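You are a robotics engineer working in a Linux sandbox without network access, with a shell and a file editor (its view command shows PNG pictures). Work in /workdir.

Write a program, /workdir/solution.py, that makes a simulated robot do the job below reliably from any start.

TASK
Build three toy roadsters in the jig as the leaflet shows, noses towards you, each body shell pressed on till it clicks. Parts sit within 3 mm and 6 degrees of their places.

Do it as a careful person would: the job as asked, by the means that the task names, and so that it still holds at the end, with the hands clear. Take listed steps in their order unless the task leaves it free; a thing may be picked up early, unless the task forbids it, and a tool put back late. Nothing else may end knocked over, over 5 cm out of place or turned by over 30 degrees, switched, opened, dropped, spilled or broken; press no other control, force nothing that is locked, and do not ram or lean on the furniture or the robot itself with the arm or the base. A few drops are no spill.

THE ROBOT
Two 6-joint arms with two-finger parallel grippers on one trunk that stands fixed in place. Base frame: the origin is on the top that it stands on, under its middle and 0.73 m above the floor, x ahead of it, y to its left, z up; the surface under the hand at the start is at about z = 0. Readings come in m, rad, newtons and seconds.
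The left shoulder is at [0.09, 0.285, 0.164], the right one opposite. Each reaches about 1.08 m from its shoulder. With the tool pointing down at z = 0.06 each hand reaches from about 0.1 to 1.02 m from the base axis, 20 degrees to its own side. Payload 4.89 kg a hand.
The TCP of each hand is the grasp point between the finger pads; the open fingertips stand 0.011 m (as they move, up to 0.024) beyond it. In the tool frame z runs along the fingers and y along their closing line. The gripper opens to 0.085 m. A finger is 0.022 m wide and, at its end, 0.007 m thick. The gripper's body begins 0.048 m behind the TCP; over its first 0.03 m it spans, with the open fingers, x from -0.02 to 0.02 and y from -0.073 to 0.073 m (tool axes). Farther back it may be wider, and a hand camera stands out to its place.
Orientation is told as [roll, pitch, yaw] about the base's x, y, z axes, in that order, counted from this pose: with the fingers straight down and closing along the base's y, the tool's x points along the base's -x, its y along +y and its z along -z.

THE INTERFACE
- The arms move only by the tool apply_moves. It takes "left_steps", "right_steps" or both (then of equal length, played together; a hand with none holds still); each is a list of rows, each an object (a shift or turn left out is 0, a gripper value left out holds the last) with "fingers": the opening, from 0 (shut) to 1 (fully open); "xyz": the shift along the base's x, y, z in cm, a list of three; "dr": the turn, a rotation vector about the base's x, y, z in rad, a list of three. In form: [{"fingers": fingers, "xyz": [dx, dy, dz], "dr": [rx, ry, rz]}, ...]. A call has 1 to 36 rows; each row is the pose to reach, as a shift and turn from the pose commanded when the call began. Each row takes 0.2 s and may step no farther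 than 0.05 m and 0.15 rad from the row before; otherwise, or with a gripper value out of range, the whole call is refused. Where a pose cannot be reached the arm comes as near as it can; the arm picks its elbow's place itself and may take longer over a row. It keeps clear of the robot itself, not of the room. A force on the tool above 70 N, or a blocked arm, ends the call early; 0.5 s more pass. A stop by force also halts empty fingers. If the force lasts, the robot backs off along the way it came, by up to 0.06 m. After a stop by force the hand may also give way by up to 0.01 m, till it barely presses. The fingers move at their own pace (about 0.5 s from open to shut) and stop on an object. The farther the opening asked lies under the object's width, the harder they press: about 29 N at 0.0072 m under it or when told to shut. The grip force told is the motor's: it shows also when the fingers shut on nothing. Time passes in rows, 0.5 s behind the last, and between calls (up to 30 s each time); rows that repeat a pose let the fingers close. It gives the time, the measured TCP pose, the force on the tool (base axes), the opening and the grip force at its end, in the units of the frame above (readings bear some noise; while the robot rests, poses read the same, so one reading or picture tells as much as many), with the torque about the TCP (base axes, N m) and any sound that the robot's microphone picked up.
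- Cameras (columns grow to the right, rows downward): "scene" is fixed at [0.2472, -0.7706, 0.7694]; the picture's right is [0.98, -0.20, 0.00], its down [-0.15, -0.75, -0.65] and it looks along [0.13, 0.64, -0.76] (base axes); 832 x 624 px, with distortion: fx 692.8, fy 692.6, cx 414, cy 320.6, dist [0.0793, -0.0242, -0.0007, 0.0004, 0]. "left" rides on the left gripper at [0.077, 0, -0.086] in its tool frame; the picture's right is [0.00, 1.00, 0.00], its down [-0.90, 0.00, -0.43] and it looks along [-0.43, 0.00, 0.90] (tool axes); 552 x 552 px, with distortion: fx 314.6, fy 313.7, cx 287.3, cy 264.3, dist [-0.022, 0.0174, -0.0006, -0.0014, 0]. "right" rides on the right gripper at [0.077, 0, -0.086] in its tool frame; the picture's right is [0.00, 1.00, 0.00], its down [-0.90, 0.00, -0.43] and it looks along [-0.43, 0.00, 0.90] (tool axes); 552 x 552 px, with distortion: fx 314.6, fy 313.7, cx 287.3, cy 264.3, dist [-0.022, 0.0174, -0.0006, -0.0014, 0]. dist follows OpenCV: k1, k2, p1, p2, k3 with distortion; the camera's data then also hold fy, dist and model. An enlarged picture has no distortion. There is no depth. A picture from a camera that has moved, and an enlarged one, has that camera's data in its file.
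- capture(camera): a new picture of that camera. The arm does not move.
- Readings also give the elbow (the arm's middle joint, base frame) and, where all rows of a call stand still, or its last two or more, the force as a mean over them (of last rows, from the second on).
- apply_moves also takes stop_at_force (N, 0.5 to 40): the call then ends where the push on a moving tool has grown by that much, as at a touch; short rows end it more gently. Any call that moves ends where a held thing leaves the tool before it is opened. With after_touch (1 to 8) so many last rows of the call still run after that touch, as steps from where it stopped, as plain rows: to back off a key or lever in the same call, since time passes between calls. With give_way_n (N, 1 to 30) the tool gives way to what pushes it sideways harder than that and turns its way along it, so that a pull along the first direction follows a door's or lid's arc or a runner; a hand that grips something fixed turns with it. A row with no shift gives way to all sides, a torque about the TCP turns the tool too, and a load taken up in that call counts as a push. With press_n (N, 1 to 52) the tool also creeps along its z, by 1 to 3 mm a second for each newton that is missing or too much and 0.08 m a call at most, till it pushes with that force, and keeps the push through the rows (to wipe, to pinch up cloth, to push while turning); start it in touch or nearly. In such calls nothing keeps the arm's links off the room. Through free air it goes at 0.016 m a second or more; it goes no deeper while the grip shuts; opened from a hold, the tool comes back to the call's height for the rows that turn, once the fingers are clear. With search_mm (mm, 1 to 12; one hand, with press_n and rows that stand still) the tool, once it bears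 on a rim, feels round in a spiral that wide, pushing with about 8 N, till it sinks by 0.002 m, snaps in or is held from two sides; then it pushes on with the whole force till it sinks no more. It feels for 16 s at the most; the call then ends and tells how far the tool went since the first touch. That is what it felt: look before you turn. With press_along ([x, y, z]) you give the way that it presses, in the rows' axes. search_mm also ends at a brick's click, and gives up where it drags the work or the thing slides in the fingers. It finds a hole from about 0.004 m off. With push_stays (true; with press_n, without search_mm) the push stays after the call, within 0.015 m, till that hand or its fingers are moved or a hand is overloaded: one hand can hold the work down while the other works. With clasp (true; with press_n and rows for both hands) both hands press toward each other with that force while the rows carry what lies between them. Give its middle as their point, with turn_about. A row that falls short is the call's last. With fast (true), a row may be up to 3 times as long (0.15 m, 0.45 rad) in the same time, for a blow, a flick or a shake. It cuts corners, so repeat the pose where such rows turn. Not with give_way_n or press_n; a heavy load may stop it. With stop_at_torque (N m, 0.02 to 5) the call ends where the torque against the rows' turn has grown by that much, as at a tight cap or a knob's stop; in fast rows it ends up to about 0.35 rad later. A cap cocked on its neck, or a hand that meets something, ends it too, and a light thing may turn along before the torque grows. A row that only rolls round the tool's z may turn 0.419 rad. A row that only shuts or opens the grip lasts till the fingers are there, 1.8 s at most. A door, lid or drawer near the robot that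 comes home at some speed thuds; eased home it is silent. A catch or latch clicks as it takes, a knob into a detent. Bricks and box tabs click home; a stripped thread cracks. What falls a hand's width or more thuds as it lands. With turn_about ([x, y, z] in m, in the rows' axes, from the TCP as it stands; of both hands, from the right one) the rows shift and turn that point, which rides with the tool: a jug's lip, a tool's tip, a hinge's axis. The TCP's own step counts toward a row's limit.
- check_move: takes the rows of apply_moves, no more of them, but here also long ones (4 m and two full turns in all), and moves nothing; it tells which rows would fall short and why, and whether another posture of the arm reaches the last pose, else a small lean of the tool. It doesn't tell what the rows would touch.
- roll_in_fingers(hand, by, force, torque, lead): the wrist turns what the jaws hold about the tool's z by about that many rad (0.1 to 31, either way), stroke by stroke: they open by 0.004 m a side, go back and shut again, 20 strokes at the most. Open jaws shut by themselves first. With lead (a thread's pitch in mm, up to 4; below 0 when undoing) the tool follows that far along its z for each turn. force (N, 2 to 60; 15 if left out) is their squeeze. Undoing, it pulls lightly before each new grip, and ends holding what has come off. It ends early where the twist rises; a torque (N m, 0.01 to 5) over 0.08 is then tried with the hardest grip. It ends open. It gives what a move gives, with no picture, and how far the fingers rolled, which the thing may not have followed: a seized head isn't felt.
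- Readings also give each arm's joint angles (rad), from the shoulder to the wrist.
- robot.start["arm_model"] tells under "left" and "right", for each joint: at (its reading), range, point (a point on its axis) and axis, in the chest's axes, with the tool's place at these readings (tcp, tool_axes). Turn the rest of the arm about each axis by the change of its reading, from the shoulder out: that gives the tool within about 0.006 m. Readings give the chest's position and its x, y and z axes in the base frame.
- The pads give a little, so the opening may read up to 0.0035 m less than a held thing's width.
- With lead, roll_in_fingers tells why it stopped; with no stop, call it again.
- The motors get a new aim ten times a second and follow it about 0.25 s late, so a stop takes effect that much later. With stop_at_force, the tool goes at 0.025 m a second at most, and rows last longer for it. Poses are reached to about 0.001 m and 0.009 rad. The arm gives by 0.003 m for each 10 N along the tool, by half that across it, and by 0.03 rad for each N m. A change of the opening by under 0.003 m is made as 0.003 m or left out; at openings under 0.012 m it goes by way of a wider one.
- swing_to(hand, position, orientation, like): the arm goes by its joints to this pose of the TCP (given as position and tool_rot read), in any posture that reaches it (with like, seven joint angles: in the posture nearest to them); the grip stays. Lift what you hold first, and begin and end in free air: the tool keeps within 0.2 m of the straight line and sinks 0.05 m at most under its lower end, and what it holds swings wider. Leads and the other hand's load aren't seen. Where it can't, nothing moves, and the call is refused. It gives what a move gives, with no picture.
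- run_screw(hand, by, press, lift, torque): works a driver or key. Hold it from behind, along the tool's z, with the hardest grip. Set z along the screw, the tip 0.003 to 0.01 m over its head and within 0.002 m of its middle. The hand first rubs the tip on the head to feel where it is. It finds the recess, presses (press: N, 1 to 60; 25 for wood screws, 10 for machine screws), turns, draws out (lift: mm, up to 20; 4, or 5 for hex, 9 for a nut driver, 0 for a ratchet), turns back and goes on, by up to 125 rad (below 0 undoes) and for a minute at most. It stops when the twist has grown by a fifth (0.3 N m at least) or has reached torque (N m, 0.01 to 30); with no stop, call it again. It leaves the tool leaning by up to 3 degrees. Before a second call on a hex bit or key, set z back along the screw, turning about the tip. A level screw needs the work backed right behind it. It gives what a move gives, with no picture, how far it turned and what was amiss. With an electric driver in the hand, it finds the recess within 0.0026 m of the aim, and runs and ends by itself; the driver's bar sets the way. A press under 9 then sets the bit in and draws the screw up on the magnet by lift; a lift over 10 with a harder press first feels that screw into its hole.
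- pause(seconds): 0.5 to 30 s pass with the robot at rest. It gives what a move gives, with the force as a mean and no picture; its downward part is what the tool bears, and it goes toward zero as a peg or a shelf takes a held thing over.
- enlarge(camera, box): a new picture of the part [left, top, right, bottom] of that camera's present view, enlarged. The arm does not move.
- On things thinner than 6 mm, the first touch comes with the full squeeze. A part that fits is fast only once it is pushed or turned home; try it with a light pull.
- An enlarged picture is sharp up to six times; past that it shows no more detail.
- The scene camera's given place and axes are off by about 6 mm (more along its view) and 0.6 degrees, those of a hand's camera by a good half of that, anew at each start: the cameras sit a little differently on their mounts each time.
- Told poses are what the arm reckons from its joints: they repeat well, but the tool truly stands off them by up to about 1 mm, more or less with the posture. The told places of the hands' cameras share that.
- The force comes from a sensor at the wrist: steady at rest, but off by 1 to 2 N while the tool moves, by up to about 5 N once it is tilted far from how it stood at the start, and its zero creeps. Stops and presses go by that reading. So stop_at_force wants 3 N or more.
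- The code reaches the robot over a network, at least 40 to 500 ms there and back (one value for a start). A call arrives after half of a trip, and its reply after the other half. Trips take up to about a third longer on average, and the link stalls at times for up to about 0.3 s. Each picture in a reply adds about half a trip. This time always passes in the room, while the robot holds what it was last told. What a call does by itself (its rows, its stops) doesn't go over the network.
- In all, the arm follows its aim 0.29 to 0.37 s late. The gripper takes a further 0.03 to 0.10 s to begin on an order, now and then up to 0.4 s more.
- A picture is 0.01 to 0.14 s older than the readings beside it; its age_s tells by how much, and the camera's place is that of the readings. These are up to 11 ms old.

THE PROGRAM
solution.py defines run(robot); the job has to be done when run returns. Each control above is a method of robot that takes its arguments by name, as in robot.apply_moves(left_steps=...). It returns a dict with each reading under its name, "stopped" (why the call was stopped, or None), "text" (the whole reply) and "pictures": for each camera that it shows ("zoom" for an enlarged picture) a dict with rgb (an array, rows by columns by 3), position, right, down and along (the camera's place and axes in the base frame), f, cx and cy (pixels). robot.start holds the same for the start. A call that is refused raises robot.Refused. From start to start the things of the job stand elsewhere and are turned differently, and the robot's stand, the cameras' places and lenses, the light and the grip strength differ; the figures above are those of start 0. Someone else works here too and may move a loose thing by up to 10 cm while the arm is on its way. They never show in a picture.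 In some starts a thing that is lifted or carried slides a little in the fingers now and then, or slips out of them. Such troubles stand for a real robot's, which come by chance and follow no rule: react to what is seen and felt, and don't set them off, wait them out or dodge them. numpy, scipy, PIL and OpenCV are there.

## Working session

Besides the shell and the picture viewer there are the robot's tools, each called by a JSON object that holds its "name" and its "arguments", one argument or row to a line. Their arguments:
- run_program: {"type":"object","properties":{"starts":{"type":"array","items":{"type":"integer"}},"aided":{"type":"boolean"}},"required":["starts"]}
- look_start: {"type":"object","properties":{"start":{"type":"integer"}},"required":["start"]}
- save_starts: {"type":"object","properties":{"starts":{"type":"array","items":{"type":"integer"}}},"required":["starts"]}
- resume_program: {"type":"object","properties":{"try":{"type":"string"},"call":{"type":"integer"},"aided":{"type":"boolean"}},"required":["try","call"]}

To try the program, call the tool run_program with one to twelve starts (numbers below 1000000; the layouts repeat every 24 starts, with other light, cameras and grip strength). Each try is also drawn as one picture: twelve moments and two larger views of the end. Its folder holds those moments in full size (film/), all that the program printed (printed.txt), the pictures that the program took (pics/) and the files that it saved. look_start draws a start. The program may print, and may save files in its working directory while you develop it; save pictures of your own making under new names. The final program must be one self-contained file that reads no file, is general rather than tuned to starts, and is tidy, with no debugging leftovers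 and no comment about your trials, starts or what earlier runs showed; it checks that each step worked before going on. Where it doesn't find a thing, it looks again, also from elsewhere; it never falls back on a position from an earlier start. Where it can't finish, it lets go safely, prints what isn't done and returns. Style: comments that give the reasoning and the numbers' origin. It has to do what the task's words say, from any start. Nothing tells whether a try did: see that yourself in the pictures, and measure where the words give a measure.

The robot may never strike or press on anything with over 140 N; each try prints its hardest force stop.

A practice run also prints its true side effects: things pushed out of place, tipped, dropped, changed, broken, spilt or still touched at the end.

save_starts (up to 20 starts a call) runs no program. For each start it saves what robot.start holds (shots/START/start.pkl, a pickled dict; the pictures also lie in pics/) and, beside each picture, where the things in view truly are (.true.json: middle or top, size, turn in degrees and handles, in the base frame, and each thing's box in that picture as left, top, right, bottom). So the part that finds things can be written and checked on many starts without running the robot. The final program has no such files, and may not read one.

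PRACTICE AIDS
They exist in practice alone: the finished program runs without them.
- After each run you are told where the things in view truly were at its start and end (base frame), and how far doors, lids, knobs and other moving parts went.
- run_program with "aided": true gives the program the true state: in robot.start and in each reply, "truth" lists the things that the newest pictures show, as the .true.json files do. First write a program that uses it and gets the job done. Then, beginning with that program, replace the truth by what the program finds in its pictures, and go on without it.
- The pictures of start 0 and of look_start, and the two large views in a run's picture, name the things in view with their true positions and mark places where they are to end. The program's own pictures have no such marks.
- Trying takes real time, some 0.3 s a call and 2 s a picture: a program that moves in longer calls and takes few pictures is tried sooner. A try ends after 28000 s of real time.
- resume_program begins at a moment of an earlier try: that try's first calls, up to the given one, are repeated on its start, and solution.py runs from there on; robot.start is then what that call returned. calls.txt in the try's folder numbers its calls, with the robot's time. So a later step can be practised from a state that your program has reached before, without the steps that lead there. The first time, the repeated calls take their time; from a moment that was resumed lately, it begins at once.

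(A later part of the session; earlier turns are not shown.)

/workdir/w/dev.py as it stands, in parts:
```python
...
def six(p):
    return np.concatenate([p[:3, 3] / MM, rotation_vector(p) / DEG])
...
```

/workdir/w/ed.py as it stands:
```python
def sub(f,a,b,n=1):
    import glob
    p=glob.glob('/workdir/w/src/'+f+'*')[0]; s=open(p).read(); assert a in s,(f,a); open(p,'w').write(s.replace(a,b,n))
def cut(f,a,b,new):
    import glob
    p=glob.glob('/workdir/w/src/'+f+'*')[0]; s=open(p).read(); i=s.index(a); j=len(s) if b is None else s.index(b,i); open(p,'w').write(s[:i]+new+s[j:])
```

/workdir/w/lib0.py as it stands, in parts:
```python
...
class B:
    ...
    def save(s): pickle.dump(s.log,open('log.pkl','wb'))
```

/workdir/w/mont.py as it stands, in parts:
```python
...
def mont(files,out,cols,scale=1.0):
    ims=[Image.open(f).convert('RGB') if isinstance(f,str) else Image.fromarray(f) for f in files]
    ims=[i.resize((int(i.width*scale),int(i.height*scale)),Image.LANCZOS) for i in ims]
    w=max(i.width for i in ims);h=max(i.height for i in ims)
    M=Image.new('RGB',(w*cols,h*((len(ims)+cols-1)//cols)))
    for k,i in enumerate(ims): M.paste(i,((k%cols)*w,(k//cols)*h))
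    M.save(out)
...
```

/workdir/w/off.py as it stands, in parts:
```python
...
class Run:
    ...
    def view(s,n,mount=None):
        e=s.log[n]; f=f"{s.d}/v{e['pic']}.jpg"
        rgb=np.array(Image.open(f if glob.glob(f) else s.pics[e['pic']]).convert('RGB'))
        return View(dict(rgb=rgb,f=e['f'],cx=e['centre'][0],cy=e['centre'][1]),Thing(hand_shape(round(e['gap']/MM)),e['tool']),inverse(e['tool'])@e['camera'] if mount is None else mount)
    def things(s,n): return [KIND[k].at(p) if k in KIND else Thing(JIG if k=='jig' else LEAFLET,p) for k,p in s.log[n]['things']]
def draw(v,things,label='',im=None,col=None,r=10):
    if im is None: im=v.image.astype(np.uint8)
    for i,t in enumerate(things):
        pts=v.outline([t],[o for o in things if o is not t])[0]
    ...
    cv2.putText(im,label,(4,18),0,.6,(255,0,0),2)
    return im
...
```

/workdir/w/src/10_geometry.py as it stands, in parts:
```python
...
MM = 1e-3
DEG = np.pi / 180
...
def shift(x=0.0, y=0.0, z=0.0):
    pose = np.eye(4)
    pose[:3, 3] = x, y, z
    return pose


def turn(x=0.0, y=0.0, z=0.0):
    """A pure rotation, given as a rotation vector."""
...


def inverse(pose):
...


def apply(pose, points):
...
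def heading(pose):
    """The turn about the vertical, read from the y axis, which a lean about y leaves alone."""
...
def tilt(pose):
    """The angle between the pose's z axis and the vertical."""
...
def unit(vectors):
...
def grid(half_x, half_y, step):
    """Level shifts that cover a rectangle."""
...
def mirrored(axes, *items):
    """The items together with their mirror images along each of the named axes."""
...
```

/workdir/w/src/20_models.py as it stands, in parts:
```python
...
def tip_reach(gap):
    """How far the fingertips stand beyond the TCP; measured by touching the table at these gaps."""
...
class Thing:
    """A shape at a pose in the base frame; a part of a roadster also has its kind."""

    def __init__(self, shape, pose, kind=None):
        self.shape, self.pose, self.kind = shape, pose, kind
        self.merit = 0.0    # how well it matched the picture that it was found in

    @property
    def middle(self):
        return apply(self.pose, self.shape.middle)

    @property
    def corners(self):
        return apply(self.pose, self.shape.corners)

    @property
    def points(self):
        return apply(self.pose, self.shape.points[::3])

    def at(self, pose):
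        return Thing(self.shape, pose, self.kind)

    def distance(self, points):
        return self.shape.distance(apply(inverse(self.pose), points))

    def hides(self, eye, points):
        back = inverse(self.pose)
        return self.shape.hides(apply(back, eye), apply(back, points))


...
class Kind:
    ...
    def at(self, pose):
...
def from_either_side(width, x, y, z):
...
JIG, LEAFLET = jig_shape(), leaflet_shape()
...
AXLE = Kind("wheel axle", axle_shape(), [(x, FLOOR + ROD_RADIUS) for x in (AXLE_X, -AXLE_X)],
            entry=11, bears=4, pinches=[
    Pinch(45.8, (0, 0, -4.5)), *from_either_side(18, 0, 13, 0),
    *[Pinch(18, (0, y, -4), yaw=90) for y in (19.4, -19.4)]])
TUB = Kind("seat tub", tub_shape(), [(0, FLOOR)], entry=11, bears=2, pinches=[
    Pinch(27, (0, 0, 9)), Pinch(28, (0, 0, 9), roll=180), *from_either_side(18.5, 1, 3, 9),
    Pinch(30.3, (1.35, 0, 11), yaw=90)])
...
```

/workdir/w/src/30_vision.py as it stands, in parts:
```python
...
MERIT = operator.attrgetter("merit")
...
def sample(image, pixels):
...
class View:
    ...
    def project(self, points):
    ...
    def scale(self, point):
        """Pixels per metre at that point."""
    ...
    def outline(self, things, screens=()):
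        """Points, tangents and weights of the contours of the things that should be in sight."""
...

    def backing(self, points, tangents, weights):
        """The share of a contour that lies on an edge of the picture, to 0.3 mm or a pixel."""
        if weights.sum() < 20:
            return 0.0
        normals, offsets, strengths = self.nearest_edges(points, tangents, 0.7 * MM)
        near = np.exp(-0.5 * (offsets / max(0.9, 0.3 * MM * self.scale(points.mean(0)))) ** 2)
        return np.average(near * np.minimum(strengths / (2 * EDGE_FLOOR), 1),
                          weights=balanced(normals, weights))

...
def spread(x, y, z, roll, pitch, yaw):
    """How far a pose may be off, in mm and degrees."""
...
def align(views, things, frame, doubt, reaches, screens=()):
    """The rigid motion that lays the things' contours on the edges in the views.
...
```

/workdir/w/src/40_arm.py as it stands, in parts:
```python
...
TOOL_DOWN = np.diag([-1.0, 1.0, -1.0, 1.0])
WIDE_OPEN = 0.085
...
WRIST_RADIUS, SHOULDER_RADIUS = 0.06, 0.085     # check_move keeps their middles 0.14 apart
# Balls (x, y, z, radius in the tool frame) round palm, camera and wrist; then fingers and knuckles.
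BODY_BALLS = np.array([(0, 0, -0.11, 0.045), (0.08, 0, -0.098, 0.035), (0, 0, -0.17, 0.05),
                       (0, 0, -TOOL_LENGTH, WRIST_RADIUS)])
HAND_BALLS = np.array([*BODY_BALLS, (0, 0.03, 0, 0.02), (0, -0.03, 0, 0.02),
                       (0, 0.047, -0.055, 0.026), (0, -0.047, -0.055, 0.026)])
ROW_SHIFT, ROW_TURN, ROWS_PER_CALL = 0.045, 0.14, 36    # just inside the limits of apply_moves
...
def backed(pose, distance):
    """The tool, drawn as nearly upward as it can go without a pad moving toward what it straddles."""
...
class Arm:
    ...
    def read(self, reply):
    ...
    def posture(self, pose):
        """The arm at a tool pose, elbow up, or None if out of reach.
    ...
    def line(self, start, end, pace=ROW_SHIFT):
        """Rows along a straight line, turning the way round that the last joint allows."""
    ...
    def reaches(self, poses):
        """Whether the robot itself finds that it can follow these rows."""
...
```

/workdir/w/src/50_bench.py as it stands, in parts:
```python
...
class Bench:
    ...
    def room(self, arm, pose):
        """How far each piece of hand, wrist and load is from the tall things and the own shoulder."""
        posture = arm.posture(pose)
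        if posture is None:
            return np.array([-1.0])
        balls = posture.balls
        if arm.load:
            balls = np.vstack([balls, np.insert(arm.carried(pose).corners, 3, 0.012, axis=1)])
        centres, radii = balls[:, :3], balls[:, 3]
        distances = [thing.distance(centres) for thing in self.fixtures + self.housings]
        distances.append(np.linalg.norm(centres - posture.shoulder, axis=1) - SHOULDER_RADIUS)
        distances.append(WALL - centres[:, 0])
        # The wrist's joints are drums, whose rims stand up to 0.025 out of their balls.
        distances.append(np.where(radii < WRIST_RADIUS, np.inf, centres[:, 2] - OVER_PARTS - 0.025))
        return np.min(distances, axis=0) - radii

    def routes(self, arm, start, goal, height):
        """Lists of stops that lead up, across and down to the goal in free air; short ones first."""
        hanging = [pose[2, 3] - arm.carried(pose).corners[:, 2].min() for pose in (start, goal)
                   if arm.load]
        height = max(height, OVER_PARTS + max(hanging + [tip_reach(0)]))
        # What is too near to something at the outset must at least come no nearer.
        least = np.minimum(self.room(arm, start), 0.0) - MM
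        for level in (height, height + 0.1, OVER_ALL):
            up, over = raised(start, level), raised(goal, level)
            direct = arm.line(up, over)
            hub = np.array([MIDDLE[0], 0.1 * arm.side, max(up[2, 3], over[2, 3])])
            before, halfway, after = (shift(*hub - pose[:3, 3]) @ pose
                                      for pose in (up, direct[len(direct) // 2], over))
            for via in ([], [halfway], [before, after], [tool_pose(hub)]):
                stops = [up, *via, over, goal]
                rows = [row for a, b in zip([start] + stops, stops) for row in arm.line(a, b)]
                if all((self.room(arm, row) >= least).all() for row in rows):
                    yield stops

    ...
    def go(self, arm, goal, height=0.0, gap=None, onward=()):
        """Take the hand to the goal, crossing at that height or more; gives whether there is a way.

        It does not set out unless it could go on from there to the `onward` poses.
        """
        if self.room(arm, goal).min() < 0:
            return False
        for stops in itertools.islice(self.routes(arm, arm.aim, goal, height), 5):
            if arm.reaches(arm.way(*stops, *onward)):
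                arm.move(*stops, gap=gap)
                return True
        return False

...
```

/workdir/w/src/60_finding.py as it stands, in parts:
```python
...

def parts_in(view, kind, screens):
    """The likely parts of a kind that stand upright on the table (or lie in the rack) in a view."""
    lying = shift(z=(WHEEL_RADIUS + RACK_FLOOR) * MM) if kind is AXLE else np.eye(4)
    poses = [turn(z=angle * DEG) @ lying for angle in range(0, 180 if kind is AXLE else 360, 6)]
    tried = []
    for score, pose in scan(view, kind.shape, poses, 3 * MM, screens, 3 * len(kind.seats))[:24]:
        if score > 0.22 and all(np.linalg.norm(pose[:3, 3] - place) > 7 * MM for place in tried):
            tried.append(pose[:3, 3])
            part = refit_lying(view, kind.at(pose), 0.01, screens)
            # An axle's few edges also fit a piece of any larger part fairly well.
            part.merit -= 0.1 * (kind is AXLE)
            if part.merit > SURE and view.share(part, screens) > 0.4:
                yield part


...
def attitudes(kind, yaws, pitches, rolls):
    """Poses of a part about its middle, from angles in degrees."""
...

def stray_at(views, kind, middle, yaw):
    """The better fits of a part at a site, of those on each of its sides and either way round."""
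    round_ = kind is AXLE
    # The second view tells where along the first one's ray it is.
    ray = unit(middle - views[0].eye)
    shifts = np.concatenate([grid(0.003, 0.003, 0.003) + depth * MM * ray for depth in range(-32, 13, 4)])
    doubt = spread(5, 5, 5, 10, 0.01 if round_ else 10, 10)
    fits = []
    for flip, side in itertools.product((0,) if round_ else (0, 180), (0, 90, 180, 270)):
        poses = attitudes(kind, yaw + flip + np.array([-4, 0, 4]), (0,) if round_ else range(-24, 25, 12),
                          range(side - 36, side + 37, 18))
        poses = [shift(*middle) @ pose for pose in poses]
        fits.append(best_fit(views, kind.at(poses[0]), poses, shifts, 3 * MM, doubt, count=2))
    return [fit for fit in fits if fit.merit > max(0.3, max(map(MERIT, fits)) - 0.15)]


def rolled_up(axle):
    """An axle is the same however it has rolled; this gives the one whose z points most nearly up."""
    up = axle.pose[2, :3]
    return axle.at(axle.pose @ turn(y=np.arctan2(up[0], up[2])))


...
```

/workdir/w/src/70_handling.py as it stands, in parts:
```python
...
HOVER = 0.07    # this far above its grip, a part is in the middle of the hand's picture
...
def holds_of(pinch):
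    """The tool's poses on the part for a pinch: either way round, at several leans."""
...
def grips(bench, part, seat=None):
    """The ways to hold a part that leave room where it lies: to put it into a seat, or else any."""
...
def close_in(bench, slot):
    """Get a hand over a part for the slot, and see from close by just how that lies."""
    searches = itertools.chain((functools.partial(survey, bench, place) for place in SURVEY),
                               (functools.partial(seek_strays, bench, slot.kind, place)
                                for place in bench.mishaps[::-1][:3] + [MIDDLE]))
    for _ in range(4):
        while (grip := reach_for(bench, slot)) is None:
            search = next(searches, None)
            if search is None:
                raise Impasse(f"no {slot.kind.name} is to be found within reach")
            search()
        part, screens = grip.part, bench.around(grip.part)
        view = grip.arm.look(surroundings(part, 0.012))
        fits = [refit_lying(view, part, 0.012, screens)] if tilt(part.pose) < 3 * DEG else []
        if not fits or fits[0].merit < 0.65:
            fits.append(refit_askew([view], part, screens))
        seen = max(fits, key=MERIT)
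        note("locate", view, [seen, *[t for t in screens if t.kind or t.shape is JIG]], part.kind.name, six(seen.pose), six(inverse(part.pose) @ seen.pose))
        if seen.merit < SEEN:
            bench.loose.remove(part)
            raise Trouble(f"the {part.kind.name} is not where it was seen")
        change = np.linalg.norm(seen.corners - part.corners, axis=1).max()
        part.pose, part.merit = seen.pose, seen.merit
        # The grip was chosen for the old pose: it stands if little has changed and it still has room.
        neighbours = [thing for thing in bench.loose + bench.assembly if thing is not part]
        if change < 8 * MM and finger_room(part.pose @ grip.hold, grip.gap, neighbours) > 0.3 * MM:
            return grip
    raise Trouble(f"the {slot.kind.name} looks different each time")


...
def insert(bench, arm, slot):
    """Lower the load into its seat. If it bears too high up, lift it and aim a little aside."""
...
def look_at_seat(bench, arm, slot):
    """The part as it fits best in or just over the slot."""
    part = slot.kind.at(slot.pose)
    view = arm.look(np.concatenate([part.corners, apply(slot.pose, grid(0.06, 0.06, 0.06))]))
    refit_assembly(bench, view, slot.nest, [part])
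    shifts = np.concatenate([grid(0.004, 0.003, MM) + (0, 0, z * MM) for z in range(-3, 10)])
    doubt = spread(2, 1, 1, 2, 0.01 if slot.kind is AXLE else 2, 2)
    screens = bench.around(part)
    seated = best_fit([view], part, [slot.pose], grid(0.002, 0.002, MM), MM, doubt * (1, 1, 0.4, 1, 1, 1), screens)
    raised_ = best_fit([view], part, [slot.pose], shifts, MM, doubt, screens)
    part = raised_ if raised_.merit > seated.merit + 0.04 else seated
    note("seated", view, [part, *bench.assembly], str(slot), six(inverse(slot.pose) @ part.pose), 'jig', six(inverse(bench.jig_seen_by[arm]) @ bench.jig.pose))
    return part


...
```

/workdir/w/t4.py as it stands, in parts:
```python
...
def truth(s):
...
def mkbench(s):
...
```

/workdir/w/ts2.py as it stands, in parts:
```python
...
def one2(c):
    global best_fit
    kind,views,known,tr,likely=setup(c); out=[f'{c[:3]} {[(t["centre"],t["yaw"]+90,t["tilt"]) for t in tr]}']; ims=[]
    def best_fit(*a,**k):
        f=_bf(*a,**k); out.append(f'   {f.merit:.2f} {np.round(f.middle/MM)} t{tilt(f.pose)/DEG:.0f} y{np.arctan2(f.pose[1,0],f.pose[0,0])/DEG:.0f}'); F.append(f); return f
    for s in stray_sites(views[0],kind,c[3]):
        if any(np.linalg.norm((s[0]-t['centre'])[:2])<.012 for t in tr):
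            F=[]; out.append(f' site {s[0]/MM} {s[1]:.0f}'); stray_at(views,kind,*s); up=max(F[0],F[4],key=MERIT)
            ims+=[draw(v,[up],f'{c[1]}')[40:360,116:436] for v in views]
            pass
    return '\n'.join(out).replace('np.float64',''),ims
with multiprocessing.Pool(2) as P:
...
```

View /workdir/w/a.png

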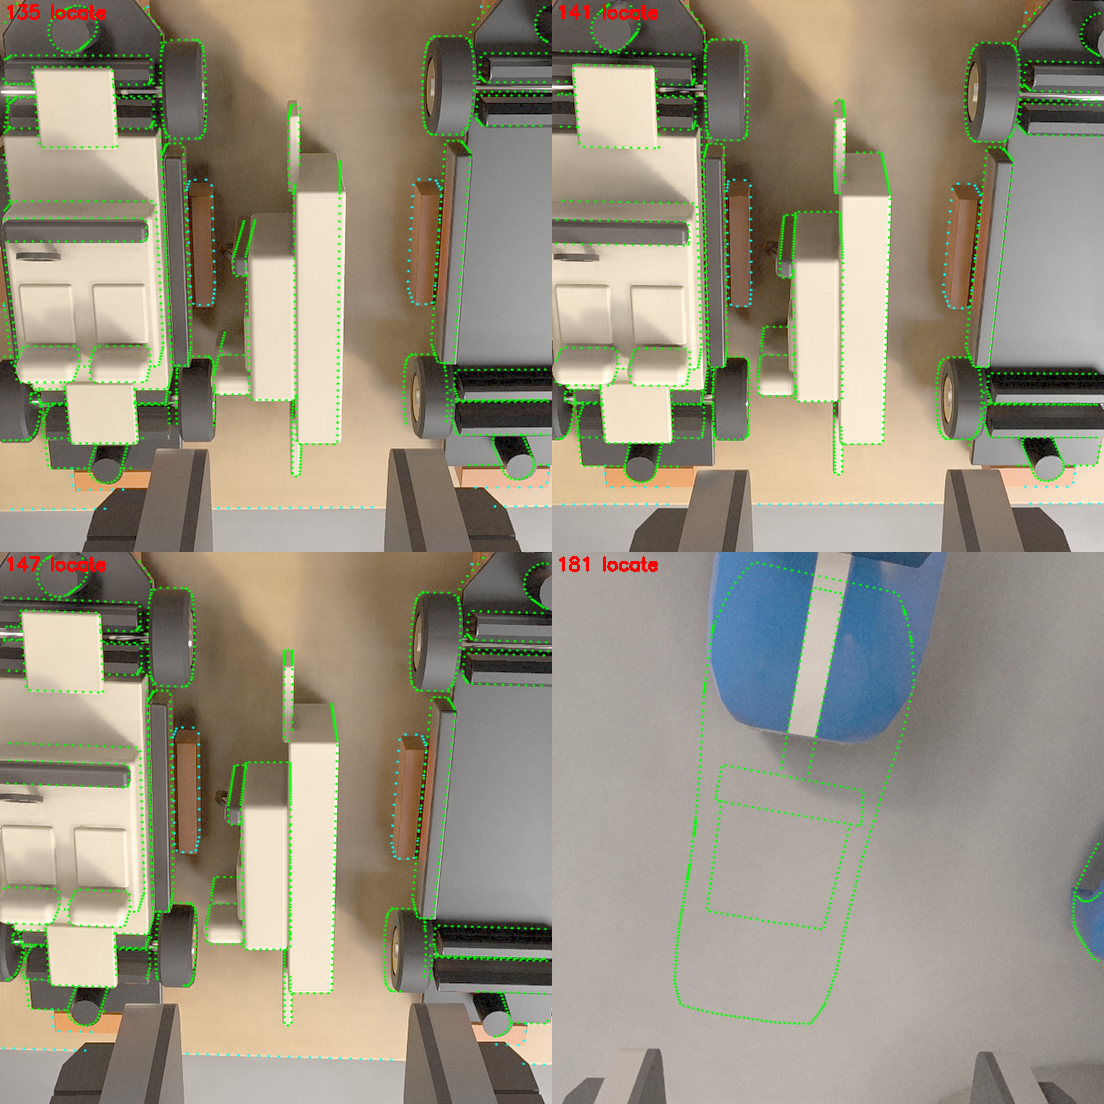

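```bash
cd /workdir && cp -r w/src w/src_016 && python3 - <<'E'
import sys; sys.path.insert(0,'w')
from ed import *
# tub side pinch
sub('20',"*from_either_side(18.5, 1, 3, 9)","*from_either_side(21, 1, 3, 11)")
# strays on or above the table
cut('60','def stray_at(','def rolled_up','''def stray_at(views, kind, middle, yaw):
    """The better fits of a part at a site, of those on each of its sides and either way round."""
    round_ = kind is AXLE
    # The second view tells how far up the first one's ray it is: from the table to a roadster's top.
    rise = (views[0].eye - middle) / (views[0].eye - middle)[2]
    shifts = np.concatenate([grid(0.003, 0.003, 0.003) + height * MM * rise for height in range(0, 37, 3)])
    doubt = spread(5, 5, 5, 10, 0.01 if round_ else 10, 10)
    fits = []
    for flip, side in itertools.product((0,) if round_ else (0, 180), (0, 90, 180, 270)):
        poses = attitudes(kind, yaw + flip + np.array([-4, 0, 4]), (0,) if round_ else range(-24, 25, 12),
                          range(side - 36, side + 37, 18))
        poses = [shift(*middle - (middle[2] + kind.at(pose).bottom) * rise) @ pose for pose in poses]
        fits.append(best_fit(views, kind.at(poses[0]), poses, shifts, 3 * MM, doubt, count=2))
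    fits = [fit for fit in fits if fit.bottom > -5 * MM]
    return [fit for fit in fits if fit.merit > max(0.3, max(map(MERIT, fits)) - 0.2)]


''')
sub('20','''    @property
    def points(self):
        return apply(self.pose, self.shape.points[::3])
''','''    @property
    def bottom(self):
        return self.corners[:, 2].min()

    @property
    def points(self):
        return apply(self.pose, self.shape.points[::3])
''')
import glob
for p in glob.glob('w/src/[5-7]0*'):
    s=open(p).read(); open(p,'w').write(s.replace('.corners[:, 2].min()','.bottom'))
# way round
sub('60','def parts_in(','''def right_way_round(view, part, screens):
    """The part, or the part turned end for end if that is better backed where the two differ.

    Only the bevels and the bumper tell a chassis's nose, which is a tenth of its contour.
    """
    other = best_fit([view], part, [part.pose @ turn(z=np.pi)], grid(0.004, 0.004, MM), MM,
                     spread(3, 3, 3, 3, 3, 3), screens, 2)
    contours = [view.outline([fit], screens) for fit in (part, other)]
    apart = cdist(*(view.project(points) for points, _, _ in contours)) > MM * view.scale(part.middle)
    backings = [view.backing(*(column[own] for column in contour), least=8)
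                for contour, own in zip(contours, (apart.all(1), apart.all(0)))]
    return other if backings[1] > backings[0] + 0.15 and other.merit > part.merit - 0.02 else part


def parts_in(''')
sub('30','''    def backing(self, points, tangents, weights):
        """The share of a contour that lies on an edge of the picture, to 0.3 mm or a pixel."""
        if weights.sum() < 20:''','''    def backing(self, points, tangents, weights, least=20):
        """The share of a contour that lies on an edge of the picture, to 0.3 mm or a pixel.

        Fewer than `least` points could do so by chance, and count for nothing.
        """
        if weights.sum() < least:''')
sub('70','''        seen = max(fits, key=MERIT)
''','''        seen = right_way_round(view, max(fits, key=MERIT), screens)
''')
sub('70','''    part = raised_ if raised_.merit > seated.merit + 0.04 else seated
''','''    part = right_way_round(view, raised_ if raised_.merit > seated.merit + 0.04 else seated, screens)
''')
sub('60','''    other = best_fit([view], part, [part.pose @ turn(z=np.pi)]''','''    if part.kind is AXLE:
        return part
    other = best_fit([view], part, [part.pose @ turn(z=np.pi)]''')
E
grep -n 'room(\|posture(' w/src/*.py | grep -v finger_room; cat w/t4.py | head -30; python3 w/ts4.py 016_start22:67 016_start4:33
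```

```text
w/src/40_arm.py:86:    def posture(self, pose):
w/src/40_arm.py:113:        ends = [self.posture(pose) for pose in (start, end)]
w/src/50_bench.py:78:    def room(self, arm, pose):
w/src/50_bench.py:80:        posture = arm.posture(pose)
w/src/50_bench.py:100:        least = np.minimum(self.room(arm, start), 0.0) - MM
w/src/50_bench.py:110:                if all((self.room(arm, row) >= least).all() for row in rows):
w/src/50_bench.py:129:        if self.room(arm, goal).min() < 0:
w/src/50_bench.py:144:            if self.room(arm, pose).min() > 0.01 and self.go(arm, pose, gap=WIDE_OPEN):
w/src/70_handling.py:39:            room = min(bench.room(arm, backed(pose, back)).min() for pose in poses for back in (0, HOVER))
w/src/70_handling.py:149:            if (not covered(goal) and bench.room(arm, goal).min() > 0 and all(map(free, rows))
w/src/70_handling.py:215:            if (bench.room(arm, goal).min() > 0 and bench.room(arm, backed(goal, 0.05)).min() > 0
exec(open('/workdir/w/off.py').read().split("if __name")[0])
def truth(s):
    out=[]
    for c in ('scene','left','right'):
        for t in json.load(open(f'/workdir/shots/{s}/pics/000_{c}.true.json'))['things']:
            if not any(np.allclose(t['centre'],u['centre']) for u in out): out.append(t)
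    return out
class Rb: pass
def mkbench(s):
    r=Rb(); r.start=pickle.load(open(f'/workdir/shots/{s}/start.pkl','rb')); b=Bench(r)
    for t in truth(s):
        p=shift(*t['centre'][:2])@turn(z=(t['yaw']+90)*DEG)
        if 'leaflet' in t['name']: b.fixtures.append(Thing(leaflet_shape(8),p@shift(-.0965)))
        for k in KINDS:
            if k.name in t['name']: b.loose.append(k.at(shift(z=.013*(k is AXLE))@p))
    return b
if __name__=='__main__':
  rng=np.random.default_rng(0); C=collections.Counter(); t=time.time()
  for s in range(24):
    b=mkbench(s); line=[]
    for p in b.loose:
        if p.kind is AXLE: continue
        home=p.pose
        for trial in range(2):
            if trial:
                a=rng.uniform(0,7); p.pose=shift(*rng.uniform(.05,.1)*np.array([np.cos(a),np.sin(a)]))@home
                if any(o.distance(apply(p.pose,p.shape.points)).min()<.004 for o in b.loose+b.fixtures if o is not p): continue
            g=min(grips(b,p,p.kind.pinches[:1],shift(.28,0,.016)),key=lambda g:g.cost,default=None); way='direct'
            if not g: g=min(grips(b,p,p.kind.pinches),key=lambda g:g.cost,default=None); way='interim' if g else 'NONE'
            C[trial,way]+=1
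('016_start22', 67, 'chassis') [([0.27, 0.167, 0.011], 0.0, 12)]
 site [269.4 163.2  14.8] 175
   0.56 [273. 166.  11.] t15 y180 -> 0.56 [273. 166.  10.] t14 low -1.1 ov [False, np.False_, np.False_]
   0.37 [270. 162.  17.] t50 y180 -> 0.39 [271. 163.  12.] t49 low -6.6 ov [False, np.False_, np.False_]
   0.45 [272. 166.   6.] t2 y-0 -> 0.51 [272. 166.   6.] t3 low -3.5 ov [True, np.False_, np.False_]
 site [287.4 160.2  14.8] 0
 site [281.4   22.2   19.51] 0
 site [281.4 109.2  14.8] 0
 site [296.4  22.2  14.8] 0
 site [248.4 163.2  14.8] 175
 site [263.4  22.2  14.8] 0
('016_start4', 33, 'chassis') [([0.179, 0.331, 0.007], 14.0, 0), ([0.261, 0.218, 0.011], -13.0, 10)]
 site [261.9 215.6  14.8] 170
   0.48 [262. 217.  10.] t3 y167 -> 0.63 [263. 218.  11.] t9 low -0.9 ov [False, np.False_, np.False_]
   0.40 [260. 217.  15.] t131 y166 -> 0.31 [262. 219.   4.] t147 low -9.5 ov [False, np.False_, np.False_]
   0.50 [262. 218.   6.] t171 y168 -> 0.47 [263. 219.   3.] t167 low -8.3 ov [False, np.False_, np.False_]
   0.37 [259. 214.  19.] t48 y168 -> 0.40 [263. 216.  12.] t37 low -6.7 ov [False, np.False_, np.False_]
   0.53 [261. 217.  10.] t2 y-13 -> 0.69 [261. 218.  11.] t9 low -0.1 ov [False, np.False_, np.False_]
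   0.37 [259. 214.  18.] t47 y-12 -> 0.39 [259. 216.  15.] t37 low -1.8 ov [False, np.False_, np.False_]
   0.55 [261. 218.   5.] t172 y-13 -> 0.52 [261. 217.  -1.] t174 low -10.2 ov [False, np.False_, np.False_]
   0.42 [260. 216.  20.] t127 y-15 -> 0.33 [260. 217.  11.] t122 low -8.6 ov [False, np.False_, np.False_]
 site [279.9  158.6   19.51] 0
 site [279.9  71.6  14.8] 5
 site [255.9 188.6  14.8] 0
 site [246.9 218.6  14.8] 170
   0.35 [252. 218.  20.] t12 y166 -> 0.40 [258. 218.  17.] t3 low 7.2 ov [False, np.False_, np.False_]
   0.32 [251. 218.  21.] t129 y168 -> 0.02 [249. 217.  19.] t134 low -3.8 ov [False, np.False_, np.False_]
   0.35 [250. 215.  22.] t158 y174 -> 0.25 [249. 216.  18.] t157 low -5.9 ov [False, np.False_, np.False_]
   0.36 [251. 218.  18.] t15 y-14 -> 0.38 [258. 216.  20.] t14 low 2.9 ov [False, np.False_, np.False_]
   0.31 [253. 216.  32.] t123 y-17 -> 0.25 [255. 217.  25.] t129 low -6.4 ov [False, np.False_, np.False_]
   0.38 [247. 216.  21.] t157 y-6 -> 0.25 [248. 216.  20.] t157 low -5.1 ov [False, np.False_, np.False_]
 site [294.9  107.6   19.51] 165
 site [279.9 146.6  14.8] 90
```

```bash
cd /workdir && python3 - <<'E'
import sys; sys.path.insert(0,'w')
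from ed import *
sub('40','''round palm, camera and wrist; then fingers and knuckles.''','''round palm, camera and wrist; then the knuckles.''')
sub('40','''HAND_BALLS = np.array([*BODY_BALLS, (0, 0.03, 0, 0.02), (0, -0.03, 0, 0.02),
                       (0, 0.047, -0.055, 0.026), (0, -0.047, -0.055, 0.026)])''','''HAND_BALLS = np.array([*BODY_BALLS, (0, 0.047, -0.055, 0.026), (0, -0.047, -0.055, 0.026)])''')
sub('50','''    def room(self, arm, pose):
        """How far each piece of hand, wrist and load is from the tall things and the own shoulder."""''','''    def room(self, arm, pose, gap):
        """How far each piece of hand, wrist and load is from the tall things and the own shoulder."""''')
sub('50','''        balls = posture.balls
''','''        pads = apply(pose, mirrored("y", (0, gap / 2, tip_reach(gap) - 0.012)))
        balls = np.vstack([posture.balls, np.insert(pads, 3, 0.017, axis=1)])
''')
sub('50','def routes(self, arm, start, goal, height):','def routes(self, arm, start, goal, height, gap):')
sub('50','self.room(arm, start)','self.room(arm, start, gap)')
sub('50','self.room(arm, row)','self.room(arm, row, gap)')
sub('50','self.room(arm, goal)','self.room(arm, goal, gap or arm.gap)')
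sub('50','self.routes(arm, arm.aim, goal, height)','self.routes(arm, arm.aim, goal, height, gap or arm.gap)')
sub('50','self.room(arm, pose).min() > 0.01','self.room(arm, pose, WIDE_OPEN).min() > 0.01')
sub('70','''            room = min(bench.room(arm, backed(pose, back)).min() for pose in poses for back in (0, HOVER))''','''            room = min(bench.room(arm, backed(pose, back), pinch.width + 12 * MM).min()
                       for pose in poses for back in (0, HOVER))''')
sub('70','''bench.room(arm, goal).min() > 0 and all(map(free, rows))
                    and arm.reaches(rows)''','''bench.room(arm, goal, arm.gap).min() > 0
                    and all(map(free, rows)) and arm.reaches(rows)''')
sub('70','''bench.room(arm, goal).min() > 0 and bench.room(arm, backed(goal, 0.05)).min() > 0''','''all(bench.room(arm, backed(goal, back), gap).min() > 0 for back in (0, 0.05))''')
E
cat > w/t11.py <<'E'
exec(open('/workdir/w/t4.py').read().split("if __name__=='__main__':\n  rng")[0])
b=mkbench(8); print('true leaflet',six(b.fixtures[-1].pose))
R=Run('016_start8'); seen=R.things(0)[0].pose; print(six(seen))
b.loose=[]; b.root.part=Thing(JIG,shift(.282,.07))
ax=AXLE.at(shift(.559,-.013,.009)@turn(z=130*DEG))
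for pose in (b.fixtures[-1].pose,seen):
    b.fixtures[-1].pose=pose
    print('axle to leaflet',Thing(LEAFLET,pose).distance(ax.corners).min()/MM)
    for k,pinch in enumerate(AXLE.pinches):
        r=[(min(b.room(arm,backed(ax.pose@h,back),pinch.width+.012).min() for back in(0,HOVER))/MM,arm.name,round(tilt(ax.pose@h@TOOL_DOWN)/DEG),b.room(arm,ax.pose@h,pinch.width+.012).argmin()) for arm in b.arms for h in holds_of(pinch) if tilt(ax.pose@h@TOOL_DOWN)<62*DEG]
        print(k,sorted(r)[::-1][:3])
    print([ (g.cost,g.arm.name) for g in grips(b,ax)])
E
python3 w/t11.py | sed 's/np.float64//g;s/np.int64//g'
```

```text
true leaflet [ 468.69 -233.9     0.      0.      0.     -9.  ]
[ 469.99 -244.63    3.77    0.49    0.33   -7.66]
axle to leaflet -0.1674544181227977
0 [((-16.431202449502926), 'right', 57, (8)), ((-18.031776572336607), 'right', 42, (8)), ((-18.031776572336607), 'left', 42, (8))]
1 []
2 []
3 [((-27.210921918898627), 'left', 30, (5)), ((-31.82332887117545), 'left', 25, (4)), ((-36.6274510074889), 'right', 20, (5))]
4 [((-15.338372224090849), 'left', 12, (4)), ((-17.38067923116199), 'left', 10, (5)), ((-23.54834749544815), 'left', 20, (3))]
[]
axle to leaflet 9.203851706896055
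0 [((-6.513199570056568), 'right', 57, (8)), ((-8.14823307188288), 'right', 42, (8)), ((-8.14823307188288), 'left', 42, (8))]
1 []
2 []
3 [((-23.117720196169923), 'left', 25, (4)), ((-26.01444111928247), 'left', 30, (3)), ((-27.80880163114172), 'left', 20, (5))]
4 [((-8.233102644060713), 'left', 12, (1)), ((-8.94442932679074), 'left', 10, (5)), ((-19.08754142278588), 'right', 0, (4))]
[]
```

```bash
cd /workdir && cat > w/t12.py <<'E'
exec(open('/workdir/w/t4.py').read().split("if __name__=='__main__':\n  rng")[0])
for d in sorted(glob.glob('/workdir/runs/01[346]_*')):
    r=d.split('/')[-1]; s=int(r.split('start')[1])%24; R=Run(r); true=mkbench(s).fixtures[-1].pose
    out=[]
    for n,e in enumerate(R.log):
        if e['tag']=='leaflet' and e['things']:
            side=np.sign(e['tool'][1,3]); p=e['things'][0][1]
            ms=[i for i,x in enumerate(R.log) if x['tag']=='mount']; x=R.log[ms[0 if side<0 else 1]+1]; mount=inverse(x['tool'])@x['camera']
            q=e['tool']@mount@inverse(e['camera'])@p
            v=R.view(n,mount); f=shift(*q[:2,3])@turn(z=heading(q)); f=align([v],[Thing(LEAFLET,f)],f,spread(8,8,.5,.1,.1,2),(8,6,5,4,3,2,1.5))@f
            out.append(' '.join(str(np.round(six(inverse(true)@z)[[0,1,2,5]],1)) for z in (p,q,f)))
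    print(r,*out)
E
python3 w/t12.py
```

```text
013_start1 [ 1.6  5.4  1.1 -2.1] [ 5.4  2.8  4.  -2. ] [ 1.5  0.7 -0.1 -0.5] [465.5 680.3   0.4 -19. ] [467.5 679.1  -1.6 -19.3] [465.9 679.7  -0.  -19.3]
013_start11 [-2.5 -1.3 -0.7 -0. ] [1.4 0.9 0.3 0.3] [ 1.7  0.9 -0.1  0.5]
013_start16 [5.  1.  0.3 1. ] [ 3.9  0.9 -3.5  0.7] [ 2.  -0.6 -0.3  0.2] [179.7 816.2  -3.3   4.3] [176.7 813.3   3.4   4.1] [180.2 813.8   0.    4. ]
013_start19 [3.6 2.6 1.3 0.1] [ 2.1 -0.7 -0.4 -0.3] [ 2.  -0.6 -0.1  0. ]
013_start20 [ 4.3 -3.9  3.5  0. ] [ 2.   0.  -0.5  0.1] [ 1.9 -0.2 -0.3  0.4]
013_start6 [-3.7  4.3  3.4 -0.9] [ 3.4 -0.6 -1.7 -1.1] [ 2.3  0.4 -0.2 -0.6] [135.  877.    1.7   6. ] [134.  880.3   5.    6.3] [139.  883.3   0.    5.4]
014_start10 [ 1.7 -2.5  4.5  1.8] [ 3.  -3.7  7.3  1.9] [ 3.5  0.5  0.  -0.1] [  8.1 838.8  -0.6  13.1] [ 13.5 834.1   8.5  12.9] [ 11.3 834.2  -0.   12.7]
014_start12 [ 8.6  2.5  2.5 -1.9] [ 5.5  2.9  4.8 -1.7] [ 3.  -0.7 -0.1  0.2] [248.8 802.    1.2  -2.1] [248.3 797.3  -3.1  -1.8] [245.1 797.5  -0.   -2. ]
014_start13 [ 6.4  4.8  2.5 -1.4] [ 4.3  3.3  5.8 -1.4] [ 2.8  0.4 -0.   0.2]
014_start4 [14.4  7.4 -2.6  0.8] [17.9  8.5 -6.6  0.8] [14.4  7.3  0.2  0.2] [-327.9  164.8   -1.6    6.6] [-325.1  167.3    0.4    6.3] [-325.1  166.9    0.     6.3]
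014_start5 [ 5.7 -4.1  1.6 -0.8] [ 3.2 -1.3 -2.1 -0.7] [ 1.8  0.1 -0.1 -0.1]
014_start8 [  1.3 -12.4  -2.    2.2] [ 2.8 -6.6 -0.4  2.4] [ 1.6 -4.3 -0.1  1.2]
016_start10 [ 1.7 -2.5  4.5  1.8] [ 3.2 -4.5  7.6  1.6] [ 3.7 -0.2  0.1 -0.4] [  8.1 838.7  -0.6  13.1] [ 15.3 832.6   9.5  12.7] [ 14.1 833.2  -0.   12.5]
016_start12 [ 8.9  2.6  2.6 -1.9] [ 4.6  2.3  4.5 -1.9] [ 1.7 -1.4 -0.1 -0. ] [248.9 801.6   1.4  -2. ] [247.1 798.8  -3.6  -1.5] [243.3 798.9  -0.   -1.5]
016_start15 [ 3.7  0.8 -1.9 -0.6] [ 2.6  0.3  0.4 -0.8] [ 2.8  0.5 -0.  -0.6] [260.4 830.7   3.4  -6. ] [258.8 834.8   6.7  -5.7] [265.8 834.5   0.   -5.9]
016_start17 [11.8  4.5 -5.   0.3] [14.3  3.  -6.4 -0.1] [11.   1.3  0.3 -0.4]
016_start18 [193.4 -82.6   5.2  -1.4] [196.1 -78.2  -2.6  -1.3] [194.9 -79.3  -0.   -0.8] [208.8 757.6   1.5   1.5] [209.4 754.5   1.8   1.1] [211.3 754.5   0.    1.1]
016_start22 [  41.7 -111.    -0.6    1.3] [  38.6 -104.3  -10.3    1.5] [  31.4 -106.2   -0.     1.3]
016_start4 [14.4  7.3 -2.5  0.8] [17.4  7.6 -7.   0.7] [13.4  5.8  0.1  0.1] [-327.9  164.7   -1.9    6.7] [-323.9  166.9    0.1    6.5] [-323.9  166.6    0.     6.5]
016_start8 [  3.  -10.4   3.8   1.3] [ 4.5 -5.8  5.2  1.1] [ 2.5 -1.7  0.1 -1.1]
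```

```bash
cd /workdir && for s in 18 22 4 17; do grep leaflet runs/016_start$s/notes.txt | cut -c1-170; done; cat > w/t13.py <<'E'
exec(open('/workdir/w/t4.py').read().split("if __name__=='__main__':\n  rng")[0])
ims=[]
for s in (18,22,4,17):
    R=Run(f'016_start{s}'); true=mkbench(s).fixtures[-1].pose
    for n in (0,1):
        v=R.view(n); im=draw(v,R.things(n),f'{s}:{n}',r=24); ims.append(draw(v,[Thing(LEAFLET,true)],'',im,(255,0,0),r=20))
mont(ims,'/workdir/w/a.png',4,.7)
E
python3 w/t13.py
```

```text
[0 c5 5s] leaflet [0.74] (np.float64(0.5198846001869944), array([ 653.46, -367.3 ,    5.23,   -0.06,    0.01,   -2.44])) 
[1 c8 11s] leaflet [0.81] (np.float64(0.6378270939671679), array([683.54, 472.48,   1.46,  -0.06,   0.01,   0.46])) 
[0 c5 7s] leaflet [0.52] (np.float64(0.47772438338412393), array([ 532.24, -368.02,   -0.6 ,    0.1 ,    0.09,    1.3 ])) 
[1 c8 14s] leaflet [] None 
[0 c5 6s] leaflet [0.75] (np.float64(0.5652058619677786), array([ 517.4 , -205.78,   -2.47,    0.6 ,    0.14,   -6.23])) 
[1 c8 12s] leaflet [0.61] (np.float64(0.5131941188472011), array([196.85,  -7.82,  -1.94,   0.82,  -0.07,  -0.34])) 
[0 c5 6s] leaflet [0.83] (np.float64(0.7596517746844873), array([ 477.68, -262.5 ,   -4.95,    0.06,    0.2 ,   17.26])) 
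[1 c8 11s] leaflet [] None 
```

View /workdir/w/a.png

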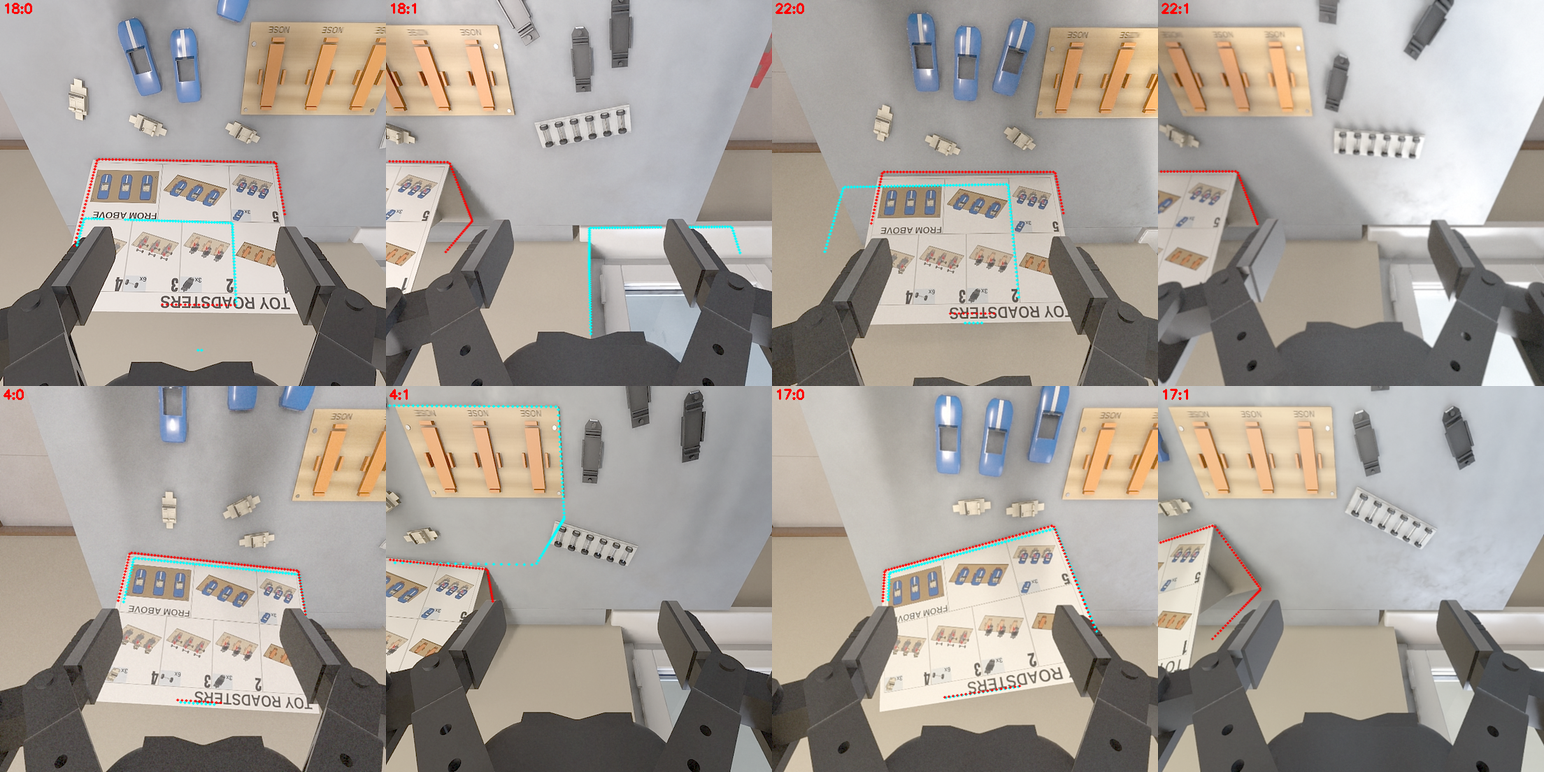

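```bash
cd /workdir && cat > w/t14.py <<'E'
exec(open('/workdir/w/t4.py').read().split("if __name__=='__main__':\n  rng")[0])
print([ (t['centre'],t['size'],t['yaw']) for s in range(24) for t in truth(s) if 'leaflet' in t['name']][:4])
print(np.array([[*t['centre'][:2],t['yaw']] for s in range(24) for t in truth(s) if 'leaflet' in t['name']]).T)
ims=[]
for r in ('016_start18','016_start22','016_start4','016_start17'):
    s=int(r.split('start')[1]); R=Run(r); true=mkbench(s).fixtures[-1].pose
    ms=[i for i,x in enumerate(R.log) if x['tag']=='mount']; x=R.log[ms[0]+1]; mount=inverse(x['tool'])@x['camera']
    v=R.view(0,mount)
    U,W=np.meshgrid(np.arange(230,-230,-.6),np.arange(320,-20,-.6))
    d=unit(np.array([137,0,264.]))
    P=(U[...,None]*[0,1,0]+W[...,None]*d)*MM
    im=sample(v.rgb,v.project(apply(true,P.reshape(-1,3))).reshape(U.shape+(2,)))
    for y in range(-200,201,50): cv2.putText(im,str(y),(int((230-y)/.6)-10,560),0,.4,(255,0,0)); cv2.line(im,(int((230-y)/.6),540),(int((230-y)/.6),548),(255,0,0))
    for w in range(0,301,50): cv2.putText(im,str(w),(0,int((320-w)/.6)),0,.4,(255,0,0)); cv2.line(im,(20,int((320-w)/.6)),(30,int((320-w)/.6)),(255,0,0))
    ims.append(im)
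Image.fromarray(np.vstack([np.hstack(ims[:2]),np.hstack(ims[2:])])).save('/workdir/w/a.png')
E
python3 w/t14.py
```

```text
[([0.57, -0.293, 0.133], [0.42, 0.193, 0.265], -76.0), ([0.563, -0.296, 0.133], [0.42, 0.193, 0.265], -71.0), ([0.549, -0.331, 0.133], [0.42, 0.193, 0.265], -103.0), ([0.598, -0.223, 0.133], [0.42, 0.193, 0.265], -97.0)]
[[   0.57    0.56    0.55    0.6     0.57    0.57    0.57    0.56    0.56    0.57    0.51    0.57    0.52    0.58    0.61    0.55    0.56    0.56    0.54    0.54    0.56    0.59    0.53]
 [  -0.29   -0.3    -0.33   -0.22   -0.27   -0.28   -0.34   -0.25   -0.21   -0.36   -0.29   -0.33   -0.32   -0.33   -0.38   -0.34   -0.24   -0.28   -0.26   -0.28   -0.35   -0.26   -0.38]
 [ -76.    -71.   -103.    -97.   -106.    -95.    -75.    -99.   -108.   -103.    -91.    -88.    -84.    -74.    -84.    -94.    -73.    -91.   -102.    -83.   -105.    -90.    -95.  ]]
```

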